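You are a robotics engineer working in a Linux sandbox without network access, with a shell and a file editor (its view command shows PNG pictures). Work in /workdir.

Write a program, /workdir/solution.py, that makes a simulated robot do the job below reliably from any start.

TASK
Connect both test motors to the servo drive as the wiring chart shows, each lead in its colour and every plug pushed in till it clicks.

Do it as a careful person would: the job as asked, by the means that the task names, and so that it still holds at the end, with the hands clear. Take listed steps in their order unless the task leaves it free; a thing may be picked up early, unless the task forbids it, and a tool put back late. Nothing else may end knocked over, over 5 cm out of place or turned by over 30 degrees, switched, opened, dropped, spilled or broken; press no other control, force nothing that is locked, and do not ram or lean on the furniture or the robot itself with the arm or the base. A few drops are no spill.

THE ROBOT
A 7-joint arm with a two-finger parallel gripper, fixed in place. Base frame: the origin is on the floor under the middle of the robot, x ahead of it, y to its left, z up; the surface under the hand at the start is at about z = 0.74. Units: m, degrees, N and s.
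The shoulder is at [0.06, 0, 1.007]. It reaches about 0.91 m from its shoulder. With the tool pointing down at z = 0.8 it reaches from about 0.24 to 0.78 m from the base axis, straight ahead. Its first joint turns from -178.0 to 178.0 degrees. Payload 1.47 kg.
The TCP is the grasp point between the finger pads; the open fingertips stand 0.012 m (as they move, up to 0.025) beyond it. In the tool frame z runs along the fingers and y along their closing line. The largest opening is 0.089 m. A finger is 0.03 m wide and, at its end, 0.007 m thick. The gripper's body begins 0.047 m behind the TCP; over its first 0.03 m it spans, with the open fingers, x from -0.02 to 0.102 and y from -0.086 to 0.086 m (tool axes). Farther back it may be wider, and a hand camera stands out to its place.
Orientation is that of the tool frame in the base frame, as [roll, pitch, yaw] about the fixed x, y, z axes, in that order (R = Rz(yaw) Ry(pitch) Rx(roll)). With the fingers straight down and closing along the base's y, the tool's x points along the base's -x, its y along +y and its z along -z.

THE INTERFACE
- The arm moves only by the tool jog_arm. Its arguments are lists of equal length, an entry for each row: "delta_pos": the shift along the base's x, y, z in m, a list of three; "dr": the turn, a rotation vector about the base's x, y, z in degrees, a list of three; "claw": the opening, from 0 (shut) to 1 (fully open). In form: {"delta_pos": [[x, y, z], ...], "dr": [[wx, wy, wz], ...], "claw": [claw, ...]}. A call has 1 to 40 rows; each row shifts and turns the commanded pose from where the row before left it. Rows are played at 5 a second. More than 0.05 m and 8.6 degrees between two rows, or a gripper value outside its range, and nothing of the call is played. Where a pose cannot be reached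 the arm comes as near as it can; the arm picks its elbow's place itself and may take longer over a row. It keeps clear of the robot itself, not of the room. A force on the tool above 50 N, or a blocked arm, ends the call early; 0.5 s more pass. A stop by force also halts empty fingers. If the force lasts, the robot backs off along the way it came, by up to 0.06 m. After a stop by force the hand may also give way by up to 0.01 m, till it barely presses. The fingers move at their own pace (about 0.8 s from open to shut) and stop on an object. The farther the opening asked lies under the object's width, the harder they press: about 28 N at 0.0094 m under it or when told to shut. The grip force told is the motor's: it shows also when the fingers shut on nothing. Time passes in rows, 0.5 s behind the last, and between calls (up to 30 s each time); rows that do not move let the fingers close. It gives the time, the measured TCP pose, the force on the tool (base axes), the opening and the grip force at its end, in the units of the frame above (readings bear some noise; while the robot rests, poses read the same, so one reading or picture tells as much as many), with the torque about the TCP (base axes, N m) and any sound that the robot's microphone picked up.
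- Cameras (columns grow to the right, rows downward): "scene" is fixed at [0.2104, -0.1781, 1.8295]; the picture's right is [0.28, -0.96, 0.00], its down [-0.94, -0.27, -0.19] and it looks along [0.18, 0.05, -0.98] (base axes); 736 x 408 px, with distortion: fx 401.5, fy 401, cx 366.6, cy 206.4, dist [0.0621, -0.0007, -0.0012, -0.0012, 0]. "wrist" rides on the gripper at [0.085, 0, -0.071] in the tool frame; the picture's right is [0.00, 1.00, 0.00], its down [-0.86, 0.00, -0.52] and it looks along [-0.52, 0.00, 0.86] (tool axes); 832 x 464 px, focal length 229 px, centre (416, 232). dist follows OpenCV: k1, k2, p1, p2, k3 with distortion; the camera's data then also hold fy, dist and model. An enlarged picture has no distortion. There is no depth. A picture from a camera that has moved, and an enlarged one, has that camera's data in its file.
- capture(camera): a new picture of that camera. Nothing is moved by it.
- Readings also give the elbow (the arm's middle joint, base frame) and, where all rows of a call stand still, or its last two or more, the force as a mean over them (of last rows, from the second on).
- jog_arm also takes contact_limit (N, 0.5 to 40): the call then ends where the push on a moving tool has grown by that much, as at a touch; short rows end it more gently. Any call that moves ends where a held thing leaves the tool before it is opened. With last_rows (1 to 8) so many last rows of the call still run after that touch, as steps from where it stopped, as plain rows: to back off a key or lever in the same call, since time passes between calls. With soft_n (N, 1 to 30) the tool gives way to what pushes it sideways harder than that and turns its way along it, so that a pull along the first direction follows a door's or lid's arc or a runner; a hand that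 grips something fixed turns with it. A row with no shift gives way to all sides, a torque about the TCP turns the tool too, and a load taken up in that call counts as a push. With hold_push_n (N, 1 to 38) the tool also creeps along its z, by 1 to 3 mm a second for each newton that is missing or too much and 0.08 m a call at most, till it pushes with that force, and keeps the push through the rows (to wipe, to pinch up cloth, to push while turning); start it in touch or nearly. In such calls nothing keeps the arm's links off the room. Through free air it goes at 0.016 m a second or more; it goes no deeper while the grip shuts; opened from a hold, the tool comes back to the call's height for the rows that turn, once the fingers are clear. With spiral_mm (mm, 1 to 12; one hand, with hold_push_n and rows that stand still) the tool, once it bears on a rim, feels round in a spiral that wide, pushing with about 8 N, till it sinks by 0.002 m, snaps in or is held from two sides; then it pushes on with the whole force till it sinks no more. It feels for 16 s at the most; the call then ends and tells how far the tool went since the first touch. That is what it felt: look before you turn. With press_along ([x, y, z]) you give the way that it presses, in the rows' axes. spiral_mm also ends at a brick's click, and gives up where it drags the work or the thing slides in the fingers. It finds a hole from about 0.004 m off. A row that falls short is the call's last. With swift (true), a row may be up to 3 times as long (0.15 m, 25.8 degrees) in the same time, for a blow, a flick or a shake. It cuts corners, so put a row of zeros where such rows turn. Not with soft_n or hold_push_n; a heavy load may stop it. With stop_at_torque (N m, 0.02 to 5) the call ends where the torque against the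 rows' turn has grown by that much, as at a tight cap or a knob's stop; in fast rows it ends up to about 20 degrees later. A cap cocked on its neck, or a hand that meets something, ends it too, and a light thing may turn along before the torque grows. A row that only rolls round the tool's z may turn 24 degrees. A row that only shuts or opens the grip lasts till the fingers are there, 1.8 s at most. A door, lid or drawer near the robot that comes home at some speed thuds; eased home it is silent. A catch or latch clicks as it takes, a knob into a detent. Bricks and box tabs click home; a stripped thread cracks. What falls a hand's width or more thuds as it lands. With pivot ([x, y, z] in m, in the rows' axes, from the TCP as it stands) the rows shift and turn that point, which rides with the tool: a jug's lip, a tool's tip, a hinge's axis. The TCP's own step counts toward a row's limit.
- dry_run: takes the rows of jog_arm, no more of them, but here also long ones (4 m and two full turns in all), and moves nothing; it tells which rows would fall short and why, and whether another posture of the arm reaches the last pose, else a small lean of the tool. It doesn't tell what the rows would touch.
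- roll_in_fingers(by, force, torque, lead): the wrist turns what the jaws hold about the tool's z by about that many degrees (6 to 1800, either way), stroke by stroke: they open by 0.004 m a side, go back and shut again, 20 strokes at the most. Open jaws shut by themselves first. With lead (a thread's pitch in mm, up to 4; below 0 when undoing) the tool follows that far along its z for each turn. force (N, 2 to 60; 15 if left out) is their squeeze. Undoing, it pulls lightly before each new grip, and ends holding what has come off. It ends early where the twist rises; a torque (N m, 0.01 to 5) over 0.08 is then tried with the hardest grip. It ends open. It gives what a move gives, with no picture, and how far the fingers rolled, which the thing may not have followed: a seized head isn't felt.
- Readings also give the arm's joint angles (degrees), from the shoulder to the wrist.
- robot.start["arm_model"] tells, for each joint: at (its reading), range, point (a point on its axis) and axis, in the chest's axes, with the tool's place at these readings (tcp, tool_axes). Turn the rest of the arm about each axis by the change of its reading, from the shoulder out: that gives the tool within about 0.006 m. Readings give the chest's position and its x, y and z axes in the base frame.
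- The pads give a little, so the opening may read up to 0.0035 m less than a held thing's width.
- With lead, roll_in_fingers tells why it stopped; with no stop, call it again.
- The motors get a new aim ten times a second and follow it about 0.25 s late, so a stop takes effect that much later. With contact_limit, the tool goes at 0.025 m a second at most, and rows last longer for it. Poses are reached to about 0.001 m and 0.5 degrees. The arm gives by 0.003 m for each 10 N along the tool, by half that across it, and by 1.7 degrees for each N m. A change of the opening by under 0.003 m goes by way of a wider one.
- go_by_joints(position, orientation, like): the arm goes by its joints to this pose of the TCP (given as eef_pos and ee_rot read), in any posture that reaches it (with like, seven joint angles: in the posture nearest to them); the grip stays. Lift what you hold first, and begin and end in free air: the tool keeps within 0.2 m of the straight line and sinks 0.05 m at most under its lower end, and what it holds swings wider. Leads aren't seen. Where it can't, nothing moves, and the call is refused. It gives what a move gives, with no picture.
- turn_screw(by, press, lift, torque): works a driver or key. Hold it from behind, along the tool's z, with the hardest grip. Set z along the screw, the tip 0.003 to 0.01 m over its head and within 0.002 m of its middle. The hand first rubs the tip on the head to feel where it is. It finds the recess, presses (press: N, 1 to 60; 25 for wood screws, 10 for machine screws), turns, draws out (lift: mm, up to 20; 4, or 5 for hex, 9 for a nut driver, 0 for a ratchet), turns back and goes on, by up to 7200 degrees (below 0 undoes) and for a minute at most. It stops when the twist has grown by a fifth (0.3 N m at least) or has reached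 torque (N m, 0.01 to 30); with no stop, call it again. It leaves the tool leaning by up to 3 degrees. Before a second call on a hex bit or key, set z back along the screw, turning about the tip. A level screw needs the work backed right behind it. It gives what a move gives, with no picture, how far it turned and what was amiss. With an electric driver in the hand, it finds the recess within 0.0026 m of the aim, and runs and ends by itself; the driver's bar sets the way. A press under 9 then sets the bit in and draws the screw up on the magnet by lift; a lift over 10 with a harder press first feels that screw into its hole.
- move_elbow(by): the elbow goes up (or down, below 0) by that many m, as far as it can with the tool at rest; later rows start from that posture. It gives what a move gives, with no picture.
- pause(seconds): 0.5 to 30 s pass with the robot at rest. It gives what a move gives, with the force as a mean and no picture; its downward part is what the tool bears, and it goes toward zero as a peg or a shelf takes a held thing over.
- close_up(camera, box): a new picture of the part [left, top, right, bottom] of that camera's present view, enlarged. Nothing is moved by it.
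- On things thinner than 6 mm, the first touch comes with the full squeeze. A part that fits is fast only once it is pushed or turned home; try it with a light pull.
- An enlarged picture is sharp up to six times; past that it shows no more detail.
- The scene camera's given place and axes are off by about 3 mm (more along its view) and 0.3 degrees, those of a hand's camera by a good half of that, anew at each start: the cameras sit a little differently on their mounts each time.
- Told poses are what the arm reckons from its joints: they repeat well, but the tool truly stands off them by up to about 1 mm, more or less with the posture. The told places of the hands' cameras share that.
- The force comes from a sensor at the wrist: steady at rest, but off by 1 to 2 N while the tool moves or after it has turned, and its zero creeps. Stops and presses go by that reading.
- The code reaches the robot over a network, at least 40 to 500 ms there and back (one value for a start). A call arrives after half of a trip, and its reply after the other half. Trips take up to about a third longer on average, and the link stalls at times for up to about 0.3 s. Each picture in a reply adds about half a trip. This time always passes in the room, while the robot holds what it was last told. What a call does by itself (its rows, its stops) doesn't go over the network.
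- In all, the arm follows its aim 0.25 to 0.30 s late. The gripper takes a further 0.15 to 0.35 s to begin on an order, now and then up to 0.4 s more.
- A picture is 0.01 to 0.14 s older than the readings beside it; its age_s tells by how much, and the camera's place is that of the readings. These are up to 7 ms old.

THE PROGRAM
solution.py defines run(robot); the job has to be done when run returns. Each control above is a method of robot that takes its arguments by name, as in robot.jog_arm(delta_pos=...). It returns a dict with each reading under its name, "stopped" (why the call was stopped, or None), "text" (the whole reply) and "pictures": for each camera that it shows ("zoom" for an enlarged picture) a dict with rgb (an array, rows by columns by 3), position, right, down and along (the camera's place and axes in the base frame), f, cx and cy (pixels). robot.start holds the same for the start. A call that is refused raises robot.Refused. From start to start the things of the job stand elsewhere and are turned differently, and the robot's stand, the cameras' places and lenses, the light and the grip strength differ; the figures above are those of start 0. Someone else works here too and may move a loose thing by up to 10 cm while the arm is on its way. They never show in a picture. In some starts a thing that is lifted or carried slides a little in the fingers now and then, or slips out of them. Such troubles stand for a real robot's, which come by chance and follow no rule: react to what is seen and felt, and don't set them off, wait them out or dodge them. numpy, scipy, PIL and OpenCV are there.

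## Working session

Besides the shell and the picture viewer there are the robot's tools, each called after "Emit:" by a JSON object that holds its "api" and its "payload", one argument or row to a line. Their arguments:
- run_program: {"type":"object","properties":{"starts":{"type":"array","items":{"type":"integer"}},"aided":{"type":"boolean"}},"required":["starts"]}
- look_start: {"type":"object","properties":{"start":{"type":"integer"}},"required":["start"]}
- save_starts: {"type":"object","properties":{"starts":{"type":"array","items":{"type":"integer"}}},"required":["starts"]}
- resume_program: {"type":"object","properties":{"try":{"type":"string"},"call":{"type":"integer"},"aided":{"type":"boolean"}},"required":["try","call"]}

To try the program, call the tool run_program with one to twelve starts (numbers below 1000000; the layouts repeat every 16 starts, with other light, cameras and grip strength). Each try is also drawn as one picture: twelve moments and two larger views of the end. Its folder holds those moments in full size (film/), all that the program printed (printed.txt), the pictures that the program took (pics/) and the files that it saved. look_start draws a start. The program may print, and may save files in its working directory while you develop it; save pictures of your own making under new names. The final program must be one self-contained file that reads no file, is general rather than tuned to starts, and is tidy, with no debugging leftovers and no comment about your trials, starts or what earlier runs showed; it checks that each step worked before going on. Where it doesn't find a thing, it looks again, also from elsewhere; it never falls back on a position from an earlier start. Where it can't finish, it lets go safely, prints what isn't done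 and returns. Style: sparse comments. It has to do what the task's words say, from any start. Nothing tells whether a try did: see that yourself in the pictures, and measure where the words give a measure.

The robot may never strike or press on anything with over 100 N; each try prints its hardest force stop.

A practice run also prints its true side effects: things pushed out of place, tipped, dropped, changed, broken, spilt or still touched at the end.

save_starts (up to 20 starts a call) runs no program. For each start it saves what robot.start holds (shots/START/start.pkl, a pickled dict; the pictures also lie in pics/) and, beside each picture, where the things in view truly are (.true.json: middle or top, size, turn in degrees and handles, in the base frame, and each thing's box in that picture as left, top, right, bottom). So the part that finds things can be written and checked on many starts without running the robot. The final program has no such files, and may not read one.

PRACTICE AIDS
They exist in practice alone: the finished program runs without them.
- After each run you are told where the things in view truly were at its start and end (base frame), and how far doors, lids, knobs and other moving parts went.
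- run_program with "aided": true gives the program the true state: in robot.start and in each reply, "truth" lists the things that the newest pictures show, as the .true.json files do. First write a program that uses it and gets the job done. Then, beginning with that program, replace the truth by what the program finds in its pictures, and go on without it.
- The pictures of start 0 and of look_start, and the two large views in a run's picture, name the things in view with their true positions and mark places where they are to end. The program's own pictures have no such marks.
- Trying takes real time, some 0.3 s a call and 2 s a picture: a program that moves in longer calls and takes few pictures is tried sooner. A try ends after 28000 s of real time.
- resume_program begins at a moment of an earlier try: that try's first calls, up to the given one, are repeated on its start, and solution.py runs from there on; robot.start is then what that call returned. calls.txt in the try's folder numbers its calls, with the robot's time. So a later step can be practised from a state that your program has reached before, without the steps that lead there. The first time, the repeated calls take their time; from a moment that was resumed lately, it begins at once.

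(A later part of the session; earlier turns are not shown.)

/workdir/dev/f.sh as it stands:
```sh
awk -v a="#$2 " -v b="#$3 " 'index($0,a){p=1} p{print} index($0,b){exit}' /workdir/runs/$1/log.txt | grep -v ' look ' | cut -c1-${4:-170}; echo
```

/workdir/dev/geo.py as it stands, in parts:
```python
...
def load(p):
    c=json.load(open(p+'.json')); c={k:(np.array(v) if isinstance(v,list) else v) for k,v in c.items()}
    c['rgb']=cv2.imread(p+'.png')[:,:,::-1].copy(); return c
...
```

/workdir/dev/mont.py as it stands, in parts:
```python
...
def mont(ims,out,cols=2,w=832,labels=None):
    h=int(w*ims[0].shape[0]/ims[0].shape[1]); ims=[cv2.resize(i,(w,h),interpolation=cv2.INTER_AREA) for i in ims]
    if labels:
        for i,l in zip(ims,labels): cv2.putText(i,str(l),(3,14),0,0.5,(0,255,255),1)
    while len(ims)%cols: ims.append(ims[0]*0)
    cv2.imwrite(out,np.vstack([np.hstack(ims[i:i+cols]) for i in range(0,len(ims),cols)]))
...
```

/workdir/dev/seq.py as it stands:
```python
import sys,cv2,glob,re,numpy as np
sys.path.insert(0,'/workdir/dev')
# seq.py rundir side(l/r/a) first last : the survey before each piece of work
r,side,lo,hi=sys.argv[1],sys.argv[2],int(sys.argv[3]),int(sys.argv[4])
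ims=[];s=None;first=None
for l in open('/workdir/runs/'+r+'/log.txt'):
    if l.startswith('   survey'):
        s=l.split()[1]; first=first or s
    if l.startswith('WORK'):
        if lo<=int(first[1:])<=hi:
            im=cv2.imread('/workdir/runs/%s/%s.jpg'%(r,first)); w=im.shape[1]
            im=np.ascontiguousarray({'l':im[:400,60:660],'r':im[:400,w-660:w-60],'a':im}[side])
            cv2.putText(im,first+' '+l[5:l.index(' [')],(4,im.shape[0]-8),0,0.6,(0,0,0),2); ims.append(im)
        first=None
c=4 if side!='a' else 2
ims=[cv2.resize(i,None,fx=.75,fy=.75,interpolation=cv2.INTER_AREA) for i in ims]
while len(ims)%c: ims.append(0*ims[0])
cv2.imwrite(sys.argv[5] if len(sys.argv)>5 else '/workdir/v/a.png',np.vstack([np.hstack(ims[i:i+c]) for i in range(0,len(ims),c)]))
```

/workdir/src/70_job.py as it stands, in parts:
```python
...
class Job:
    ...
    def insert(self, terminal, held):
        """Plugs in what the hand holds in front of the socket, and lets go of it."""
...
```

View /workdir/v/a.png

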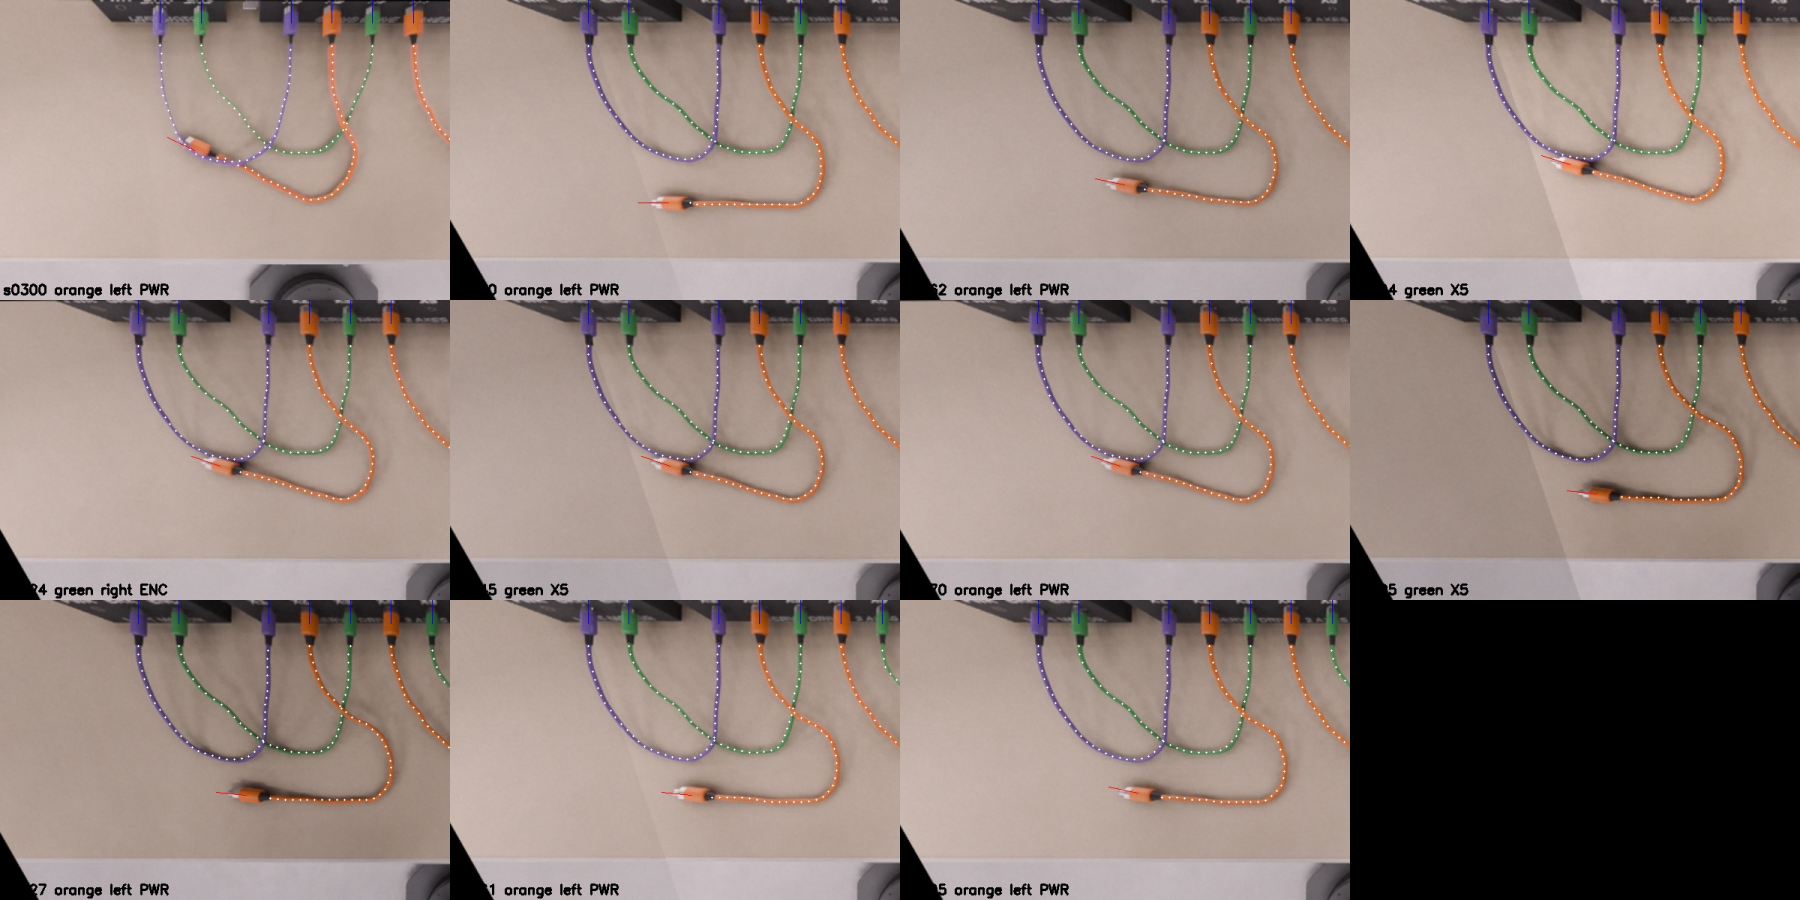

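```bash
cd /workdir && python3 dev/seq.py 016_start20 r 0 530; grep -n "^   pull\|^   pinch" runs/016_start20/log.txt | head -20
```

```text
200:   pull 0.0175 [-0.218, -0.2077, 0.743] -20.1842 [0.0078, -0.0443, 0.0] -11.1711 6 0.0005 0.0037 490.5434
204:   pinch -0.0008 0.0294 0.0066
237:   pull 0.0123 [-0.2456, -0.208, 0.743] 9.3386 [0.0225, -0.039, 0.0] -14.9417 8 -0.002 0.0167 444.9824
241:   pinch 0.0007 -0.0169 0.0338
404:   pull 0.0279 [-0.1451, 0.227, 0.743] -22.1568 [-0.0225, 0.039, 0.0] -7.0199 2 0.0052 0.0179 194.5744
408:   pinch -0.0022 0.0235 0.0178
479:   pull 0.0205 [-0.2077, 0.1605, 0.743] 62.0715 [-0.0498, -0.0418, 0.0] 20.3849 4 0.0012 0.0146 248.1741
485:   pinch 0.0003 -0.0315 0.0073
608:   pull 0.0191 [-0.2214, -0.2406, 0.743] 2.2289 [-0.0425, -0.0736, 0.0] 13.2263 8 -0.002 0.0217 128.0239
615:   pinch -0.0002 -0.0163 0.0118
680:   pull 0.0182 [-0.1942, -0.2858, 0.743] 26.0647 [-0.0217, -0.1231, 0.0] 49.4102 5 0.0017 0.0287 644.2194
684:   pinch 0.002 -0.0309 0.0118
727:   pull 0.0229 [-0.2223, 0.116, 0.743] 71.5651 [-0.0225, -0.039, 0.0] 12.5007 4 0.0028 0.0367 126.1671
733:   pinch 0.0003 -0.0173 0.0257
950:   pull 0.0264 [-0.2322, 0.1394, 0.743] 80.512 [-0.0192, -0.0161, 0.0] 2.9041 2 0.0052 0.0355 50.2895
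956:   pinch 0.0026 0.0683 0.0316
1137:   pull 0.0235 [-0.2403, 0.0752, 0.743] 89.1416 [-0.025, 0.0, 0.0] 7.4928 5 0.0017 0.0603 298.1811
1143:   pinch 0.0008 -0.0468 0.0475
1327:   pull 0.0191 [-0.2338, 0.0299, 0.743] -73.9202 [0.0078, -0.0443, 0.0] 18.4142 7 -0.0007 0.0681 128.908
1335:   pinch -0.0007 0.0646 0.0591
```

View /workdir/v/a.png

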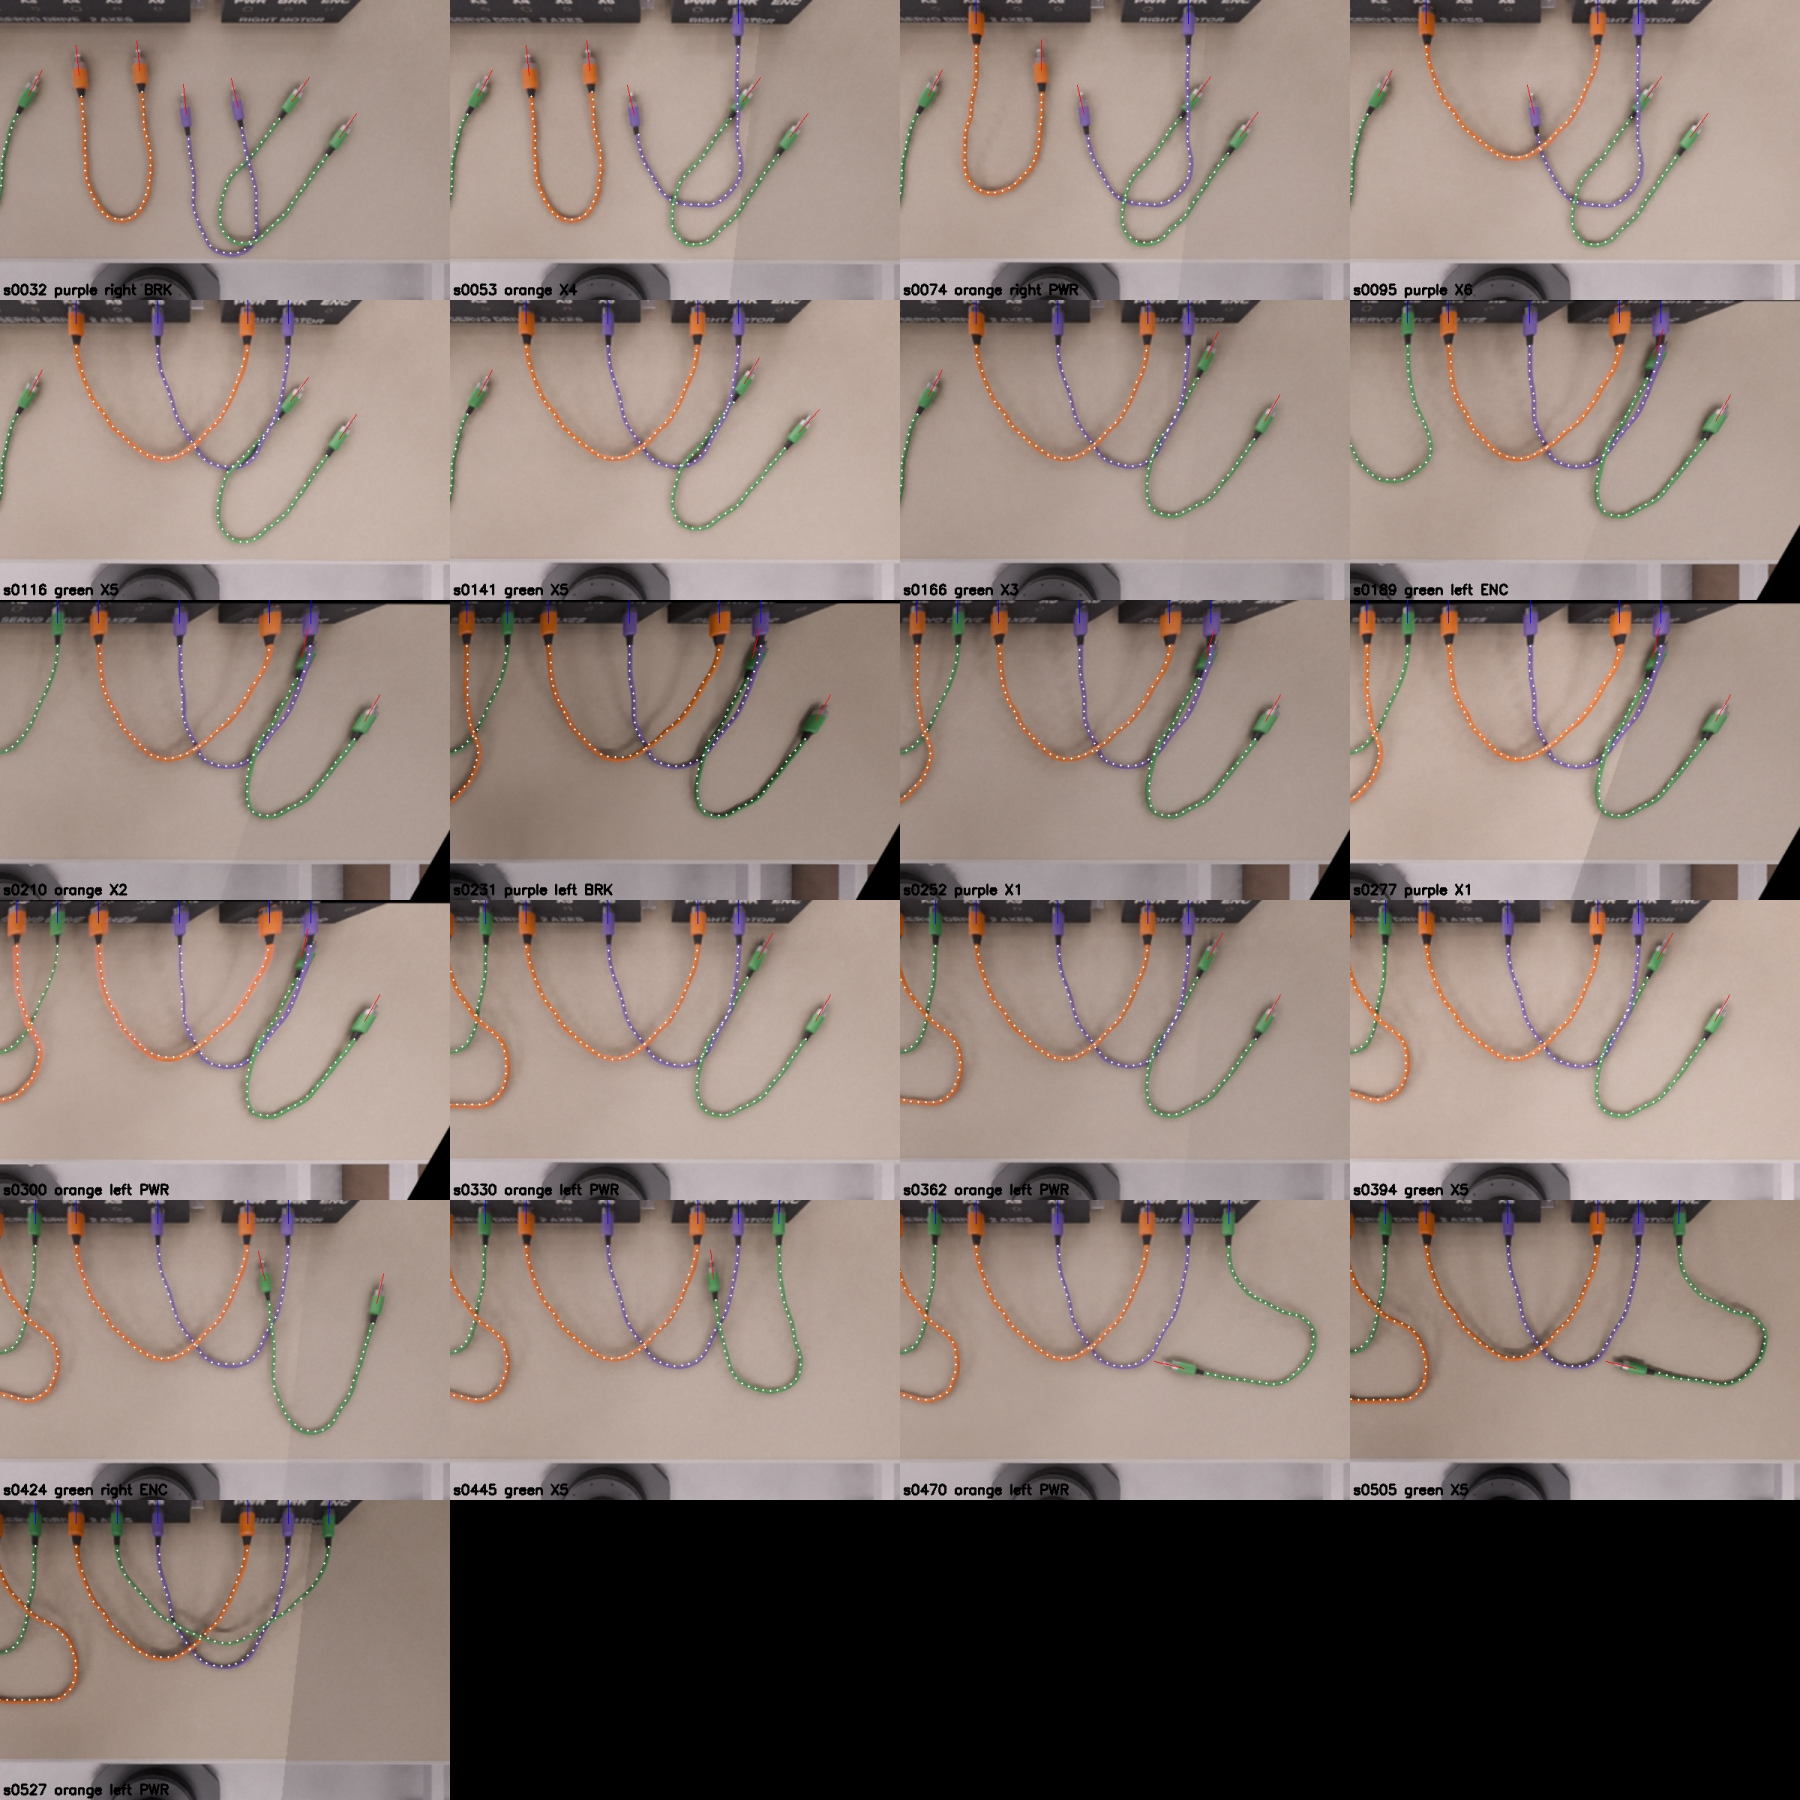

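```bash
cd /workdir && bash dev/f.sh 016_start33 305 335 190 | grep -v room; bash dev/f.sh 016_start34 216 232 190 | grep -v room
```

```text
   survey s0305 381/-0.03 384/0.00 381/0.00 384/0.00 382/0.03 383/0.02 set()
   plan {'left PWR': (0.11, 0.12)}
WORK orange left PWR [-0.0705, 0.324, 0.7485] 48.0
    #306 jog t 614.2 [0.3641, 0.305, 1.0068] F [0.3, 0.3, 0.0] w 0.0889 J [-42, 19, 94, 108, -12, 83, -140] 
    #307 go_ t 621.4 [0.3641, 0.3043, 1.0074] F [-0.2, 0.4, -0.2] w 0.0889 J [138, 37, -111, 117, 35, 80, 169] 
    #308 jog t 624.9 [0.1387, 0.7296, 0.8902] F [0.7, 0.3, 0.5] w 0.0252 J [112, 61, -58, 61, 57, 67, 148] 
    #310 jog t 626.7 [0.1475, 0.6538, 0.8803] F [-0.3, 0.5, 0.3] w 0.0252 J [115, 59, -62, 67, 50, 79, 146] 
    #311 jog t 628.3 [0.1472, 0.6535, 0.8351] F [-0.2, 0.3, 0.7] w 0.0252 J [116, 61, -59, 70, 51, 74, 145] 
   examine [-0.0735, 0.3218, 0.7477] 49.1 -1.2 score 0.86 err mm [1.2, 0.5, -0.3] yaw 0.0 tilt 90
    #313 jog t 630.5 [0.1472, 0.6492, 0.8355] F [0.1, 1.0, 0.6] w 0.0252 J [118, 59, -60, 74, 52, 72, 143] 
    #314 jog t 634.4 [0.1467, 0.6494, 0.7669] F [0.1, -0.5, 0.0] w 0.0252 J [117, 65, -56, 75, 56, 66, 141] 6.0
    #315 jog t 636.1 [0.1464, 0.6496, 0.7668] F [0.0, -0.3, -0.3] w 0.0164 J [117, 65, -56, 75, 56, 66, 141] 
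    #316 jog t 639.5 [0.1468, 0.6494, 0.8255] F [-0.2, -0.3, -0.3] w 0.0164 J [117, 60, -59, 74, 52, 71, 143] 7.0
    #317 dry would fall short: row 2, 3, 4 (row 2: joint 7 at its end (1 is at the shoulder); short by 0.011 m and 14.0 degrees; another posture of the arm reaches the last pose)
    #318 dry every row is in reach
    #319 jog t 647.1 [0.2392, 0.5448, 0.8254] F [0.3, 0.4, -0.2] w 0.0168 J [127, 56, -71, 100, 58, 65, 172] 10.0
    #320 jog t 650.4 [0.2397, 0.5449, 0.7676] F [0.0, 0.0, -0.1] w 0.0168 J [124, 61, -66, 101, 63, 61, 170] 6.0
    #321 jog t 652.5 [0.2398, 0.5447, 0.7675] F [-0.1, -0.4, 0.1] w 0.0262 J [124, 61, -66, 101, 63, 61, 170] 
    #322 jog t 654.2 [0.2398, 0.5447, 0.7675] F [-0.4, -0.1, 0.0] w 0.0297 J [124, 61, -66, 101, 63, 61, 170] 
    #323 jog t 657.1 [0.2395, 0.5443, 0.7945] F [0.2, 0.1, -0.1] w 0.0297 J [125, 58, -68, 101, 61, 63, 171] 3.5
    #324 jog t 658.5 [0.2395, 0.5443, 0.7946] F [0.1, 0.5, 0.2] w 0.0497 J [125, 58, -68, 101, 61, 63, 171] 
    #325 jog t 661.3 [0.2401, 0.5438, 0.835] F [0.1, -0.5, -0.2] w 0.0497 J [127, 56, -72, 100, 58, 67, 172] 3.5
    #326 jog t 662.7 [0.2401, 0.5439, 0.8349] F [0.1, -0.5, -0.2] w 0.0886 J [127, 56, -72, 100, 58, 67, 172] 
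    #327 jog t 669.2 [0.2399, 0.5441, 0.9693] F [0.0, 0.5, 0.4] w 0.0886 J [129, 52, -87, 90, 53, 84, 175] 3.5
PRINT The plug for left PWR: the wrist cannot turn it to the socket in one go.
TROUBLE the wrist cannot turn it to the socket in one go
    #328 jog t 671.9 [0.4572, 0.2711, 1.1004] F [0.0, 0.3, 0.4] w 0.0886 J [91, 36, -86, 76, 30, 109, 145] 
   survey s0330 379/0.03 379/0.00 388/0.00 378/0.04 384/0.05 383/0.06 set()
   plan {'left PWR': (0.0, 0.1)}
    #331 jog t 675.8 [0.3647, 0.3024, 1.0071] F [0.8, 0.1, 0.3] w 0.0886 J [124, 39, -99, 106, 31, 92, 141] 
    #332 go_ t 683.0 [0.3644, 0.3037, 1.0065] F [-0.3, -0.1, -0.2] w 0.0886 J [-49, 36, 111, 117, -34, 79, -169] 
    #333 jog t 685.3 [0.2177, 0.5115, 1.0997] F [0.2, -0.5, 0.1] w 0.0886 J [34, 38, 66, 58, -27, 110, -134] 

   survey s0216 373/0.28 382/0.00 380/0.00 373/-0.02 380/0.00 382/-0.07 set()
   plan {'left PWR': (0.05, 1.88), 'X2': (0.08, 1.34), 'X6': (1.31, 2.07), 'right BRK': (0.74, 2.6), 'right ENC': (0.08, 1.14)}
WORK green right ENC [-0.0765, -0.3795, 0.7465] -60.0
    #217 jog t 377.3 [0.4898, 0.0004, 1.0068] F [-0.4, -0.7, 0.3] w 0.0887 J [87, 27, -97, 109, 18, 84, 128] 
    #218 go_ t 384.8 [0.49, 0.0004, 1.0075] F [0.0, 0.5, 0.0] w 0.0887 J [-94, 37, 111, 117, -34, 80, -169] 
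    #219 jog t 387.3 [0.4901, 0.0009, 1.0071] F [0.2, -0.7, 0.5] w 0.0887 J [-103, 25, 114, 118, -24, 74, -110] 
    #220 jog t 391.0 [0.5406, -0.5513, 0.8899] F [-0.1, -0.7, 0.7] w 0.0211 J [-76, 59, 54, 62, -54, 65, -146] 
    #222 jog t 392.5 [0.511, -0.487, 0.8803] F [-0.1, -0.9, 0.5] w 0.0211 J [-78, 57, 58, 66, -47, 78, -146] 
    #223 jog t 393.6 [0.5101, -0.4868, 0.8353] F [0.3, -1.2, 1.0] w 0.0211 J [-78, 60, 56, 69, -48, 74, -145] 
   examine [-0.0773, -0.378, 0.7456] -59.8 -0.8 score 0.88 err mm [0.2, 0.5, -0.4] yaw 0.3 tilt 90
    #225 jog t 395.2 [0.5103, -0.4854, 0.8353] F [-0.1, -0.9, 0.2] w 0.0211 J [-79, 60, 56, 69, -48, 73, -145] 
    #226 jog t 398.7 [0.5106, -0.4853, 0.7656] F [0.3, -0.2, 0.8] w 0.0211 J [-78, 66, 53, 70, -52, 67, -143] 6.0
    #227 jog t 400.0 [0.5102, -0.4853, 0.7655] F [-0.1, 0.0, 0.2] w 0.0127 J [-78, 66, 53, 71, -52, 67, -143] 
    #228 jog t 403.1 [0.5098, -0.4852, 0.8244] F [0.0, 0.0, -0.3] w 0.0127 J [-79, 60, 55, 70, -49, 72, -144] 7.0
    #229 dry would fall short: row 2, 3, 4 (row 2: joint 7 at its end (1 is at the shoulder); short by 0.015 m and 18.0 degrees; another posture of the arm reaches the last pose)
    #230 dry would fall short: row 2, 3 (row 2: joint 7 at its end (1 is at the shoulder); short by 0.015 m and 13.0 degrees; another posture of the arm reaches the last pose)
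    #231 dry every row is in reach
    #232 jog t 407.5 [0.5042, -0.4132, 0.8245] F [0.3, 0.6, -0.4] w 0.0127 J [-88, 56, 64, 89, -54, 68, -172] 10.0
```

```bash
cd /workdir && bash dev/f.sh 016_start23 58 86 190; bash dev/f.sh 016_start34 163 187 190; cat dev/mont.py
```

```text
   survey s0058 377/0.24 374/-0.19 379/0.01 379/-0.02 378/-0.28 374/-0.24 set()
   plan {'X2': (0.05, 4.8), 'left PWR': (0.05, 3.89), 'X4': (0.05, 4.15), 'right PWR': (0.05, 3.69), 'X1': (0.24, 5.27), 'left BRK': (0.05, 4.56), 'X6': (0.1, 3.49), 'X3': (0.19, 4.01), 'lef
WORK purple X6 [-0.1635, -0.0825, 0.7465] 12.0
    #59 jog t 102.7 [0.5024, -0.1803, 0.8898] F [0.2, 0.3, -0.1] w 0.0208 J [47, 22, -74, 120, 26, 55, 127] 
    #61 jog t 104.1 [0.4193, -0.1968, 0.8802] F [0.0, 0.3, 0.4] w 0.0208 J [73, 18, -104, 136, 23, 50, 121] 
    #62 jog t 105.2 [0.4197, -0.197, 0.835] F [0.1, 0.3, 0.0] w 0.0208 J [55, 12, -84, 139, 19, 41, 124] 
   examine [-0.1637, -0.083, 0.7463] 11.0 0.2 score 0.78 err mm [-111.5, -165.1, 0.3] yaw 8.9 tilt 90
   room -0.006 -0.0015 True [0.0, 0.0, 1.0]
   room -0.003 -0.0028 True [0.0, 0.0, 1.0]
   room -0.01 0.0 True [0.0, 0.0, 1.0]
   room -0.014 0.0012 True [0.0, 0.0, 1.0]
    #64 jog t 106.5 [0.4111, -0.1988, 0.8351] F [0.6, 0.1, -0.1] w 0.0208 J [60, 12, -89, 140, 19, 40, 125] 
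    #65 jog t 110.1 [0.4118, -0.1999, 0.7721] F [-0.1, -0.4, -0.3] w 0.0208 J [33, 21, -60, 141, 35, 32, 113] 6.0 stopped in row 14: the force on the tool changed by as much as was asked; th
PRINT The plug for X6: the fingers met something on their way down.
TROUBLE the fingers met something on their way down
    #66 jog t 111.1 [0.4118, -0.199, 0.7719] F [-0.1, -0.2, -0.1] w 0.03 J [34, 21, -60, 140, 34, 33, 114] 
    #67 jog t 112.7 [0.4115, -0.1988, 0.7943] F [0.3, 0.6, 0.0] w 0.03 J [40, 17, -68, 141, 28, 35, 119] 3.5
    #68 jog t 113.9 [0.4116, -0.1987, 0.7944] F [0.2, 0.2, 0.2] w 0.05 J [40, 17, -68, 141, 28, 35, 119] 
    #69 jog t 116.3 [0.4114, -0.1992, 0.8352] F [-0.3, 0.1, -0.1] w 0.05 J [60, 12, -89, 140, 18, 40, 126] 3.5
    #70 jog t 118.3 [0.4114, -0.199, 0.8351] F [-0.2, 0.0, 0.0] w 0.0888 J [60, 12, -89, 140, 18, 40, 126] 
    #71 jog t 124.3 [0.4115, -0.1987, 0.9703] F [-0.2, 0.2, -0.4] w 0.0888 J [83, 27, -120, 128, 24, 67, 119] 3.5
    #72 jog t 126.0 [0.464, -0.2834, 1.0999] F [-0.1, -0.1, -0.2] w 0.0888 J [19, 26, -70, 77, 15, 101, 131] 
   survey s0074 377/0.22 375/-0.17 377/0.03 379/-0.01 379/-0.25 375/-0.24 set()
   plan {'X2': (0.05, 4.71), 'left PWR': (0.05, 3.86), 'right PWR': (0.5, 4.55), 'X4': (0.1, 4.17), 'X1': (0.24, 5.25), 'left BRK': (0.05, 4.49), 'X6': (0.03, 3.46), 'X3': (0.19, 3.98), 'lef
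WORK purple X6 [-0.168, -0.078, 0.7465] 60.0
    #75 jog t 130.8 [0.464, -0.2826, 1.1] F [0.0, 0.5, -0.1] w 0.0888 J [25, 8, -66, 90, 7, 86, 89] 
    #76 jog t 133.0 [0.4598, -0.1224, 0.8897] F [-0.5, 0.0, -0.1] w 0.0208 J [35, -6, -52, 134, -6, 49, 107] 
    #78 jog t 134.3 [0.4171, -0.1964, 0.8805] F [-0.3, -0.2, -0.3] w 0.0208 J [32, -9, -60, 137, -11, 48, 99] 
    #79 jog t 135.5 [0.4179, -0.1968, 0.8349] F [-0.4, 0.0, -0.7] w 0.0208 J [35, 1, -64, 140, 2, 39, 89] 
   examine [-0.1686, -0.0784, 0.748] 62.8 1.9 score 0.83 err mm [-116.4, -160.6, 2.0] yaw 60.7 tilt 90
   room -0.006 0.0044 True [0.0, 0.0, 1.0]
   room -0.003 0.0021 True [0.0, 0.0, 1.0]
   room -0.01 0.0077 True [0.0, 0.0, 1.0]
   room -0.014 0.0112 True [0.0, 0.0, 1.0]
    #81 jog t 136.8 [0.4176, -0.1966, 0.8349] F [-0.2, 0.5, -0.3] w 0.0208 J [35, 1, -63, 140, 2, 38, 87] 
    #82 jog t 140.2 [0.4178, -0.1975, 0.7661] F [0.2, 0.2, -0.3] w 0.0208 J [24, 18, -50, 140, 29, 30, 67] 6.0
    #83 jog t 141.6 [0.4178, -0.1975, 0.7662] F [0.0, 0.0, -0.2] w 0.0132 J [24, 18, -50, 140, 29, 30, 67] 
   back out 148 0.0167
    #84 jog t 142.4 [0.4178, -0.1974, 0.7682] F [0.0, 0.0, -0.6] w 0.0132 J [25, 18, -51, 140, 28, 30, 67] 
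    #85 jog t 144.2 [0.4061, -0.2199, 0.7683] F [0.1, -0.2, -0.4] w 0.0132 J [21, 18, -51, 140, 29, 30, 63] 5.0
    #86 jog t 147.2 [0.4054, -0.2207, 0.8258] F [-0.1, -0.2, -0.3] w 0.0132 J [33, 5, -65, 140, 8, 37, 78] 7.0

   survey s0163 373/0.28 382/0.00 380/0.00 373/0.02 380/0.00 381/-0.20 set()
   plan {'left PWR': (0.0, 2.31), 'X2': (0.03, 1.77), 'right BRK': (0.39, 3.66), 'X6': (0.55, 1.72), 'right ENC': (0.02, 2.2), 'X5': (0.42, 1.79)}
WORK purple X6 [-0.1755, -0.162, 0.7465] 30.0
    #164 jog t 281.2 [0.4829, -0.235, 0.8903] F [-0.2, -0.5, 0.1] w 0.0205 J [37, 22, -71, 119, 25, 55, 102] 
    #166 jog t 282.8 [0.4094, -0.2772, 0.8795] F [-0.2, 0.0, 0.6] w 0.0205 J [42, 15, -82, 129, 19, 50, 97] 
    #167 jog t 283.9 [0.4096, -0.2786, 0.8343] F [0.1, -0.5, -0.1] w 0.0205 J [29, 20, -69, 130, 27, 44, 91] 
   examine [-0.1756, -0.1628, 0.7456] 27.0 -1.9 score 0.66 err mm [-159.0, -287.1, -36.4] yaw 27.1 tilt 90
   room -0.006 -0.0079 True [0.0, 0.0, 1.0]
   room -0.003 -0.0107 True [0.0, 0.0, 1.0]
   room -0.01 -0.0041 True [0.0, 0.0, 1.0]
   room -0.014 -0.0002 True [0.0, 0.0, 1.0]
    #169 jog t 285.5 [0.4019, -0.2818, 0.8343] F [-0.2, -0.5, -0.2] w 0.0205 J [29, 20, -70, 131, 27, 45, 92] 
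    #170 jog t 288.9 [0.4025, -0.2821, 0.7778] F [0.1, 0.4, 2.3] w 0.0208 J [18, 27, -57, 131, 38, 39, 85] 6.0 stopped in row 14: the force on the tool changed by as much as was asked; the c
PRINT The plug for X6: the fingers met something on their way down.
TROUBLE the fingers met something on their way down
    #171 jog t 290.0 [0.4021, -0.282, 0.7773] F [0.0, -0.1, -0.2] w 0.0295 J [18, 27, -57, 131, 38, 39, 85] 
    #172 jog t 291.5 [0.4017, -0.2817, 0.7945] F [-0.3, -0.1, 0.0] w 0.0295 J [21, 25, -60, 132, 34, 40, 87] 3.5
    #173 jog t 293.0 [0.4017, -0.2818, 0.7944] F [-0.1, 0.2, 0.0] w 0.0496 J [21, 25, -60, 132, 35, 40, 88] 
    #174 jog t 295.5 [0.4021, -0.2817, 0.835] F [0.1, -0.1, 0.3] w 0.0496 J [29, 19, -70, 131, 26, 45, 93] 3.5
    #175 jog t 296.9 [0.4021, -0.2817, 0.8349] F [0.0, -0.2, 0.2] w 0.0887 J [29, 19, -70, 131, 26, 45, 93] 
    #176 jog t 303.2 [0.4024, -0.2821, 0.9701] F [0.2, 0.2, 0.0] w 0.0887 J [61, 18, -107, 121, 19, 66, 97] 3.5
    #177 jog t 304.9 [0.4661, -0.2824, 1.0991] F [0.0, 0.5, 0.0] w 0.0887 J [21, 30, -76, 76, 20, 102, 128] 
   survey s0179 373/0.29 381/0.00 380/0.00 372/0.04 378/0.00 380/-0.19 set()
   plan {'left PWR': (0.0, 2.28), 'X2': (0.02, 1.76), 'right BRK': (0.4, 3.34), 'X6': (0.52, 1.71), 'right ENC': (0.14, 2.3), 'X5': (0.7, 2.04)}
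WORK purple X6 [-0.1755, -0.1635, 0.7465] 24.0
    #180 jog t 309.4 [0.4867, -0.244, 0.8893] F [0.2, -0.2, -0.2] w 0.0211 J [34, 24, -70, 117, 27, 57, 106] 
    #182 jog t 311.3 [0.4093, -0.2795, 0.8793] F [0.3, 0.1, -0.2] w 0.0211 J [40, 16, -81, 128, 21, 51, 101] 
    #183 jog t 312.4 [0.4089, -0.2791, 0.8345] F [0.1, -0.1, -0.4] w 0.0211 J [30, 21, -70, 131, 28, 45, 96] 
   examine [-0.1752, -0.163, 0.7459] 26.7 -1.3 score 0.65 err mm [-158.6, -287.3, -36.1] yaw 26.8 tilt 90
   room -0.006 -0.0082 True [0.0, 0.0, 1.0]
   room -0.003 -0.0108 True [0.0, 0.0, 1.0]
   room -0.01 -0.0045 True [0.0, 0.0, 1.0]
   room -0.014 -0.0005 True [0.0, 0.0, 1.0]
    #185 jog t 313.9 [0.4021, -0.2823, 0.8347] F [0.2, 0.2, -0.1] w 0.0211 J [30, 19, -70, 131, 27, 44, 93] 
    #186 jog t 317.3 [0.4039, -0.2825, 0.7785] F [-0.2, 0.7, 2.9] w 0.0211 J [18, 27, -57, 132, 38, 38, 85] 6.0 stopped in row 14: the force on the tool changed by as much as was asked; the 
PRINT The plug for X6: the fingers met something on their way down.
TROUBLE the fingers met something on their way down
    #187 jog t 318.6 [0.4017, -0.2817, 0.7772] F [-0.1, 0.0, 0.2] w 0.0304 J [18, 27, -57, 132, 38, 38, 85] 

import cv2,sys,numpy as np
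def mont(ims,out,cols=2,w=832,labels=None):
    h=int(w*ims[0].shape[0]/ims[0].shape[1]); ims=[cv2.resize(i,(w,h),interpolation=cv2.INTER_AREA) for i in ims]
    if labels:
        for i,l in zip(ims,labels): cv2.putText(i,str(l),(3,14),0,0.5,(0,255,255),1)
    while len(ims)%cols: ims.append(ims[0]*0)
    cv2.imwrite(out,np.vstack([np.hstack(ims[i:i+cols]) for i in range(0,len(ims),cols)]))
if __name__=='__main__':
    mont([cv2.imread(f) for f in sys.argv[4:]],sys.argv[1],int(sys.argv[2]),int(sys.argv[3]),[f.split('/')[-1] for f in sys.argv[4:]])
```

```bash
cd /workdir && cat > dev/show.py <<'E'
import sys,glob,pickle,cv2
sys.path.insert(0,'/workdir/dev')
from mont import mont
ims=[];lab=[]
for a in sys.argv[1:]:
    r,ns=a.split(':')
    for n in ns.split(','):
        f=glob.glob('/workdir/runs/%s/v%04d*.pkl'%(r,int(n)))[0]
        ims.append(cv2.imdecode(pickle.load(open(f,'rb'))['jpg'],1)); lab.append(r+' '+f.split('/')[-1][:-4])
mont(ims,'/workdir/v/a.png',2 if len(ims)<5 else 3,700 if len(ims)<5 else 600,lab)
E
python3 dev/show.py 016_start23:60,63 016_start34:165,168
```

```text
(no output)
```

View /workdir/v/a.png

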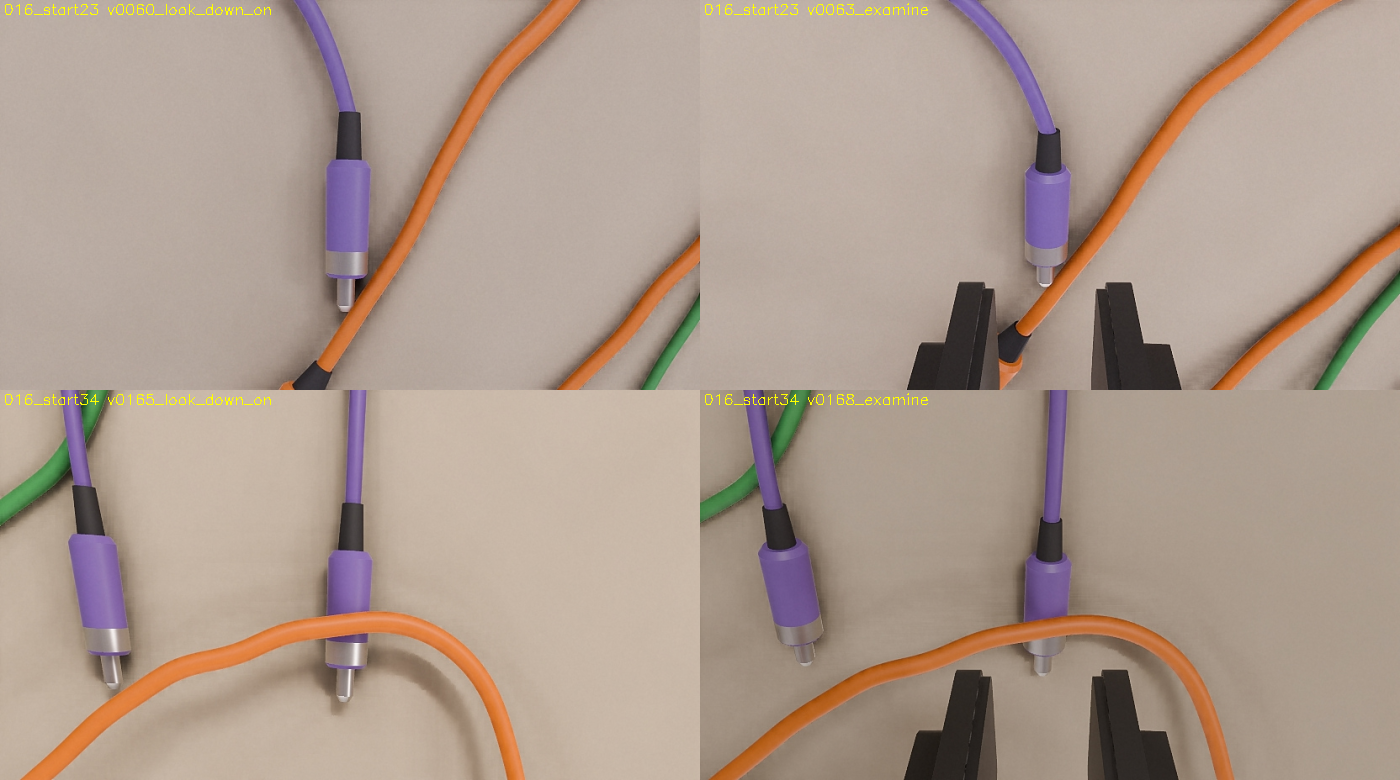

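```bash
cd /workdir && bash dev/f.sh 016_start20 555 559 330; grep -h "^    #" runs/01[56]_*/log.txt | grep -o "\] [0-9.]* [a-z].*" | sed 's/[0-9.]\+/N/g' | cut -c1-150 | sort | uniq -c | sort -rn | head -20
```

```text
    #555 jog t 1005.3 [0.1776, 0.4632, 0.8347] F [0.2, -0.1, 0.0] w 0.0887 J [154, 30, -77, 135, 56, 33, 142] 
    #556 jog t 1010.3 [0.1771, 0.4634, 0.9327] F [-0.1, 0.2, 0.3] w 0.0887 J [175, 25, -103, 132, 36, 43, 155] 3.5 out of reach, approached as far as the arm can: row 22 (row 22: the arm would meet the robot's body; short by 0.005 m and 0.0 degrees)
   snag [0.0707, 0.2121, 0.3]
    #557 jog t 1011.5 [0.1879, 0.4869, 0.9174] F [-0.2, 0.2, 0.3] w 0.0887 J [161, 26, -90, 127, 39, 42, 153] 
    #558 jog t 1014.3 [0.1876, 0.4864, 0.9705] F [0.0, -0.2, -0.1] w 0.0887 J [168, 27, -101, 123, 37, 51, 155] 3.5
PRINT The plug for left PWR: the wrist cannot turn it to the socket in one go.
TROUBLE the wrist cannot turn it to the socket in one go
    #559 jog t 1016.8 [0.4939, 0.305, 1.0997] F [-0.3, -0.3, -0.1] w 0.0887 J [72, 40, -69, 57, 32, 113, 150] 

     73 ] N heard: snap
     71 ] N heard: snap stopped in row N: the force on the tool changed by as much as was asked; the commanded pose now lies on the row's line, as far along a
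     25 ] N stopped in row N: the force on the tool changed by as much as was asked; the commanded pose now lies on the row's line, as far along as the tool g
     12 ] N out of reach, approached as far as the arm can: row N (row N: the arm would meet the robot's body; short by N m and N degrees)
      4 ]  heard: pop
      1 ]  out of reach, approached as far as the arm can: row N (row N: joint N at its end (N is at the shoulder); short by N m and N degrees)
```

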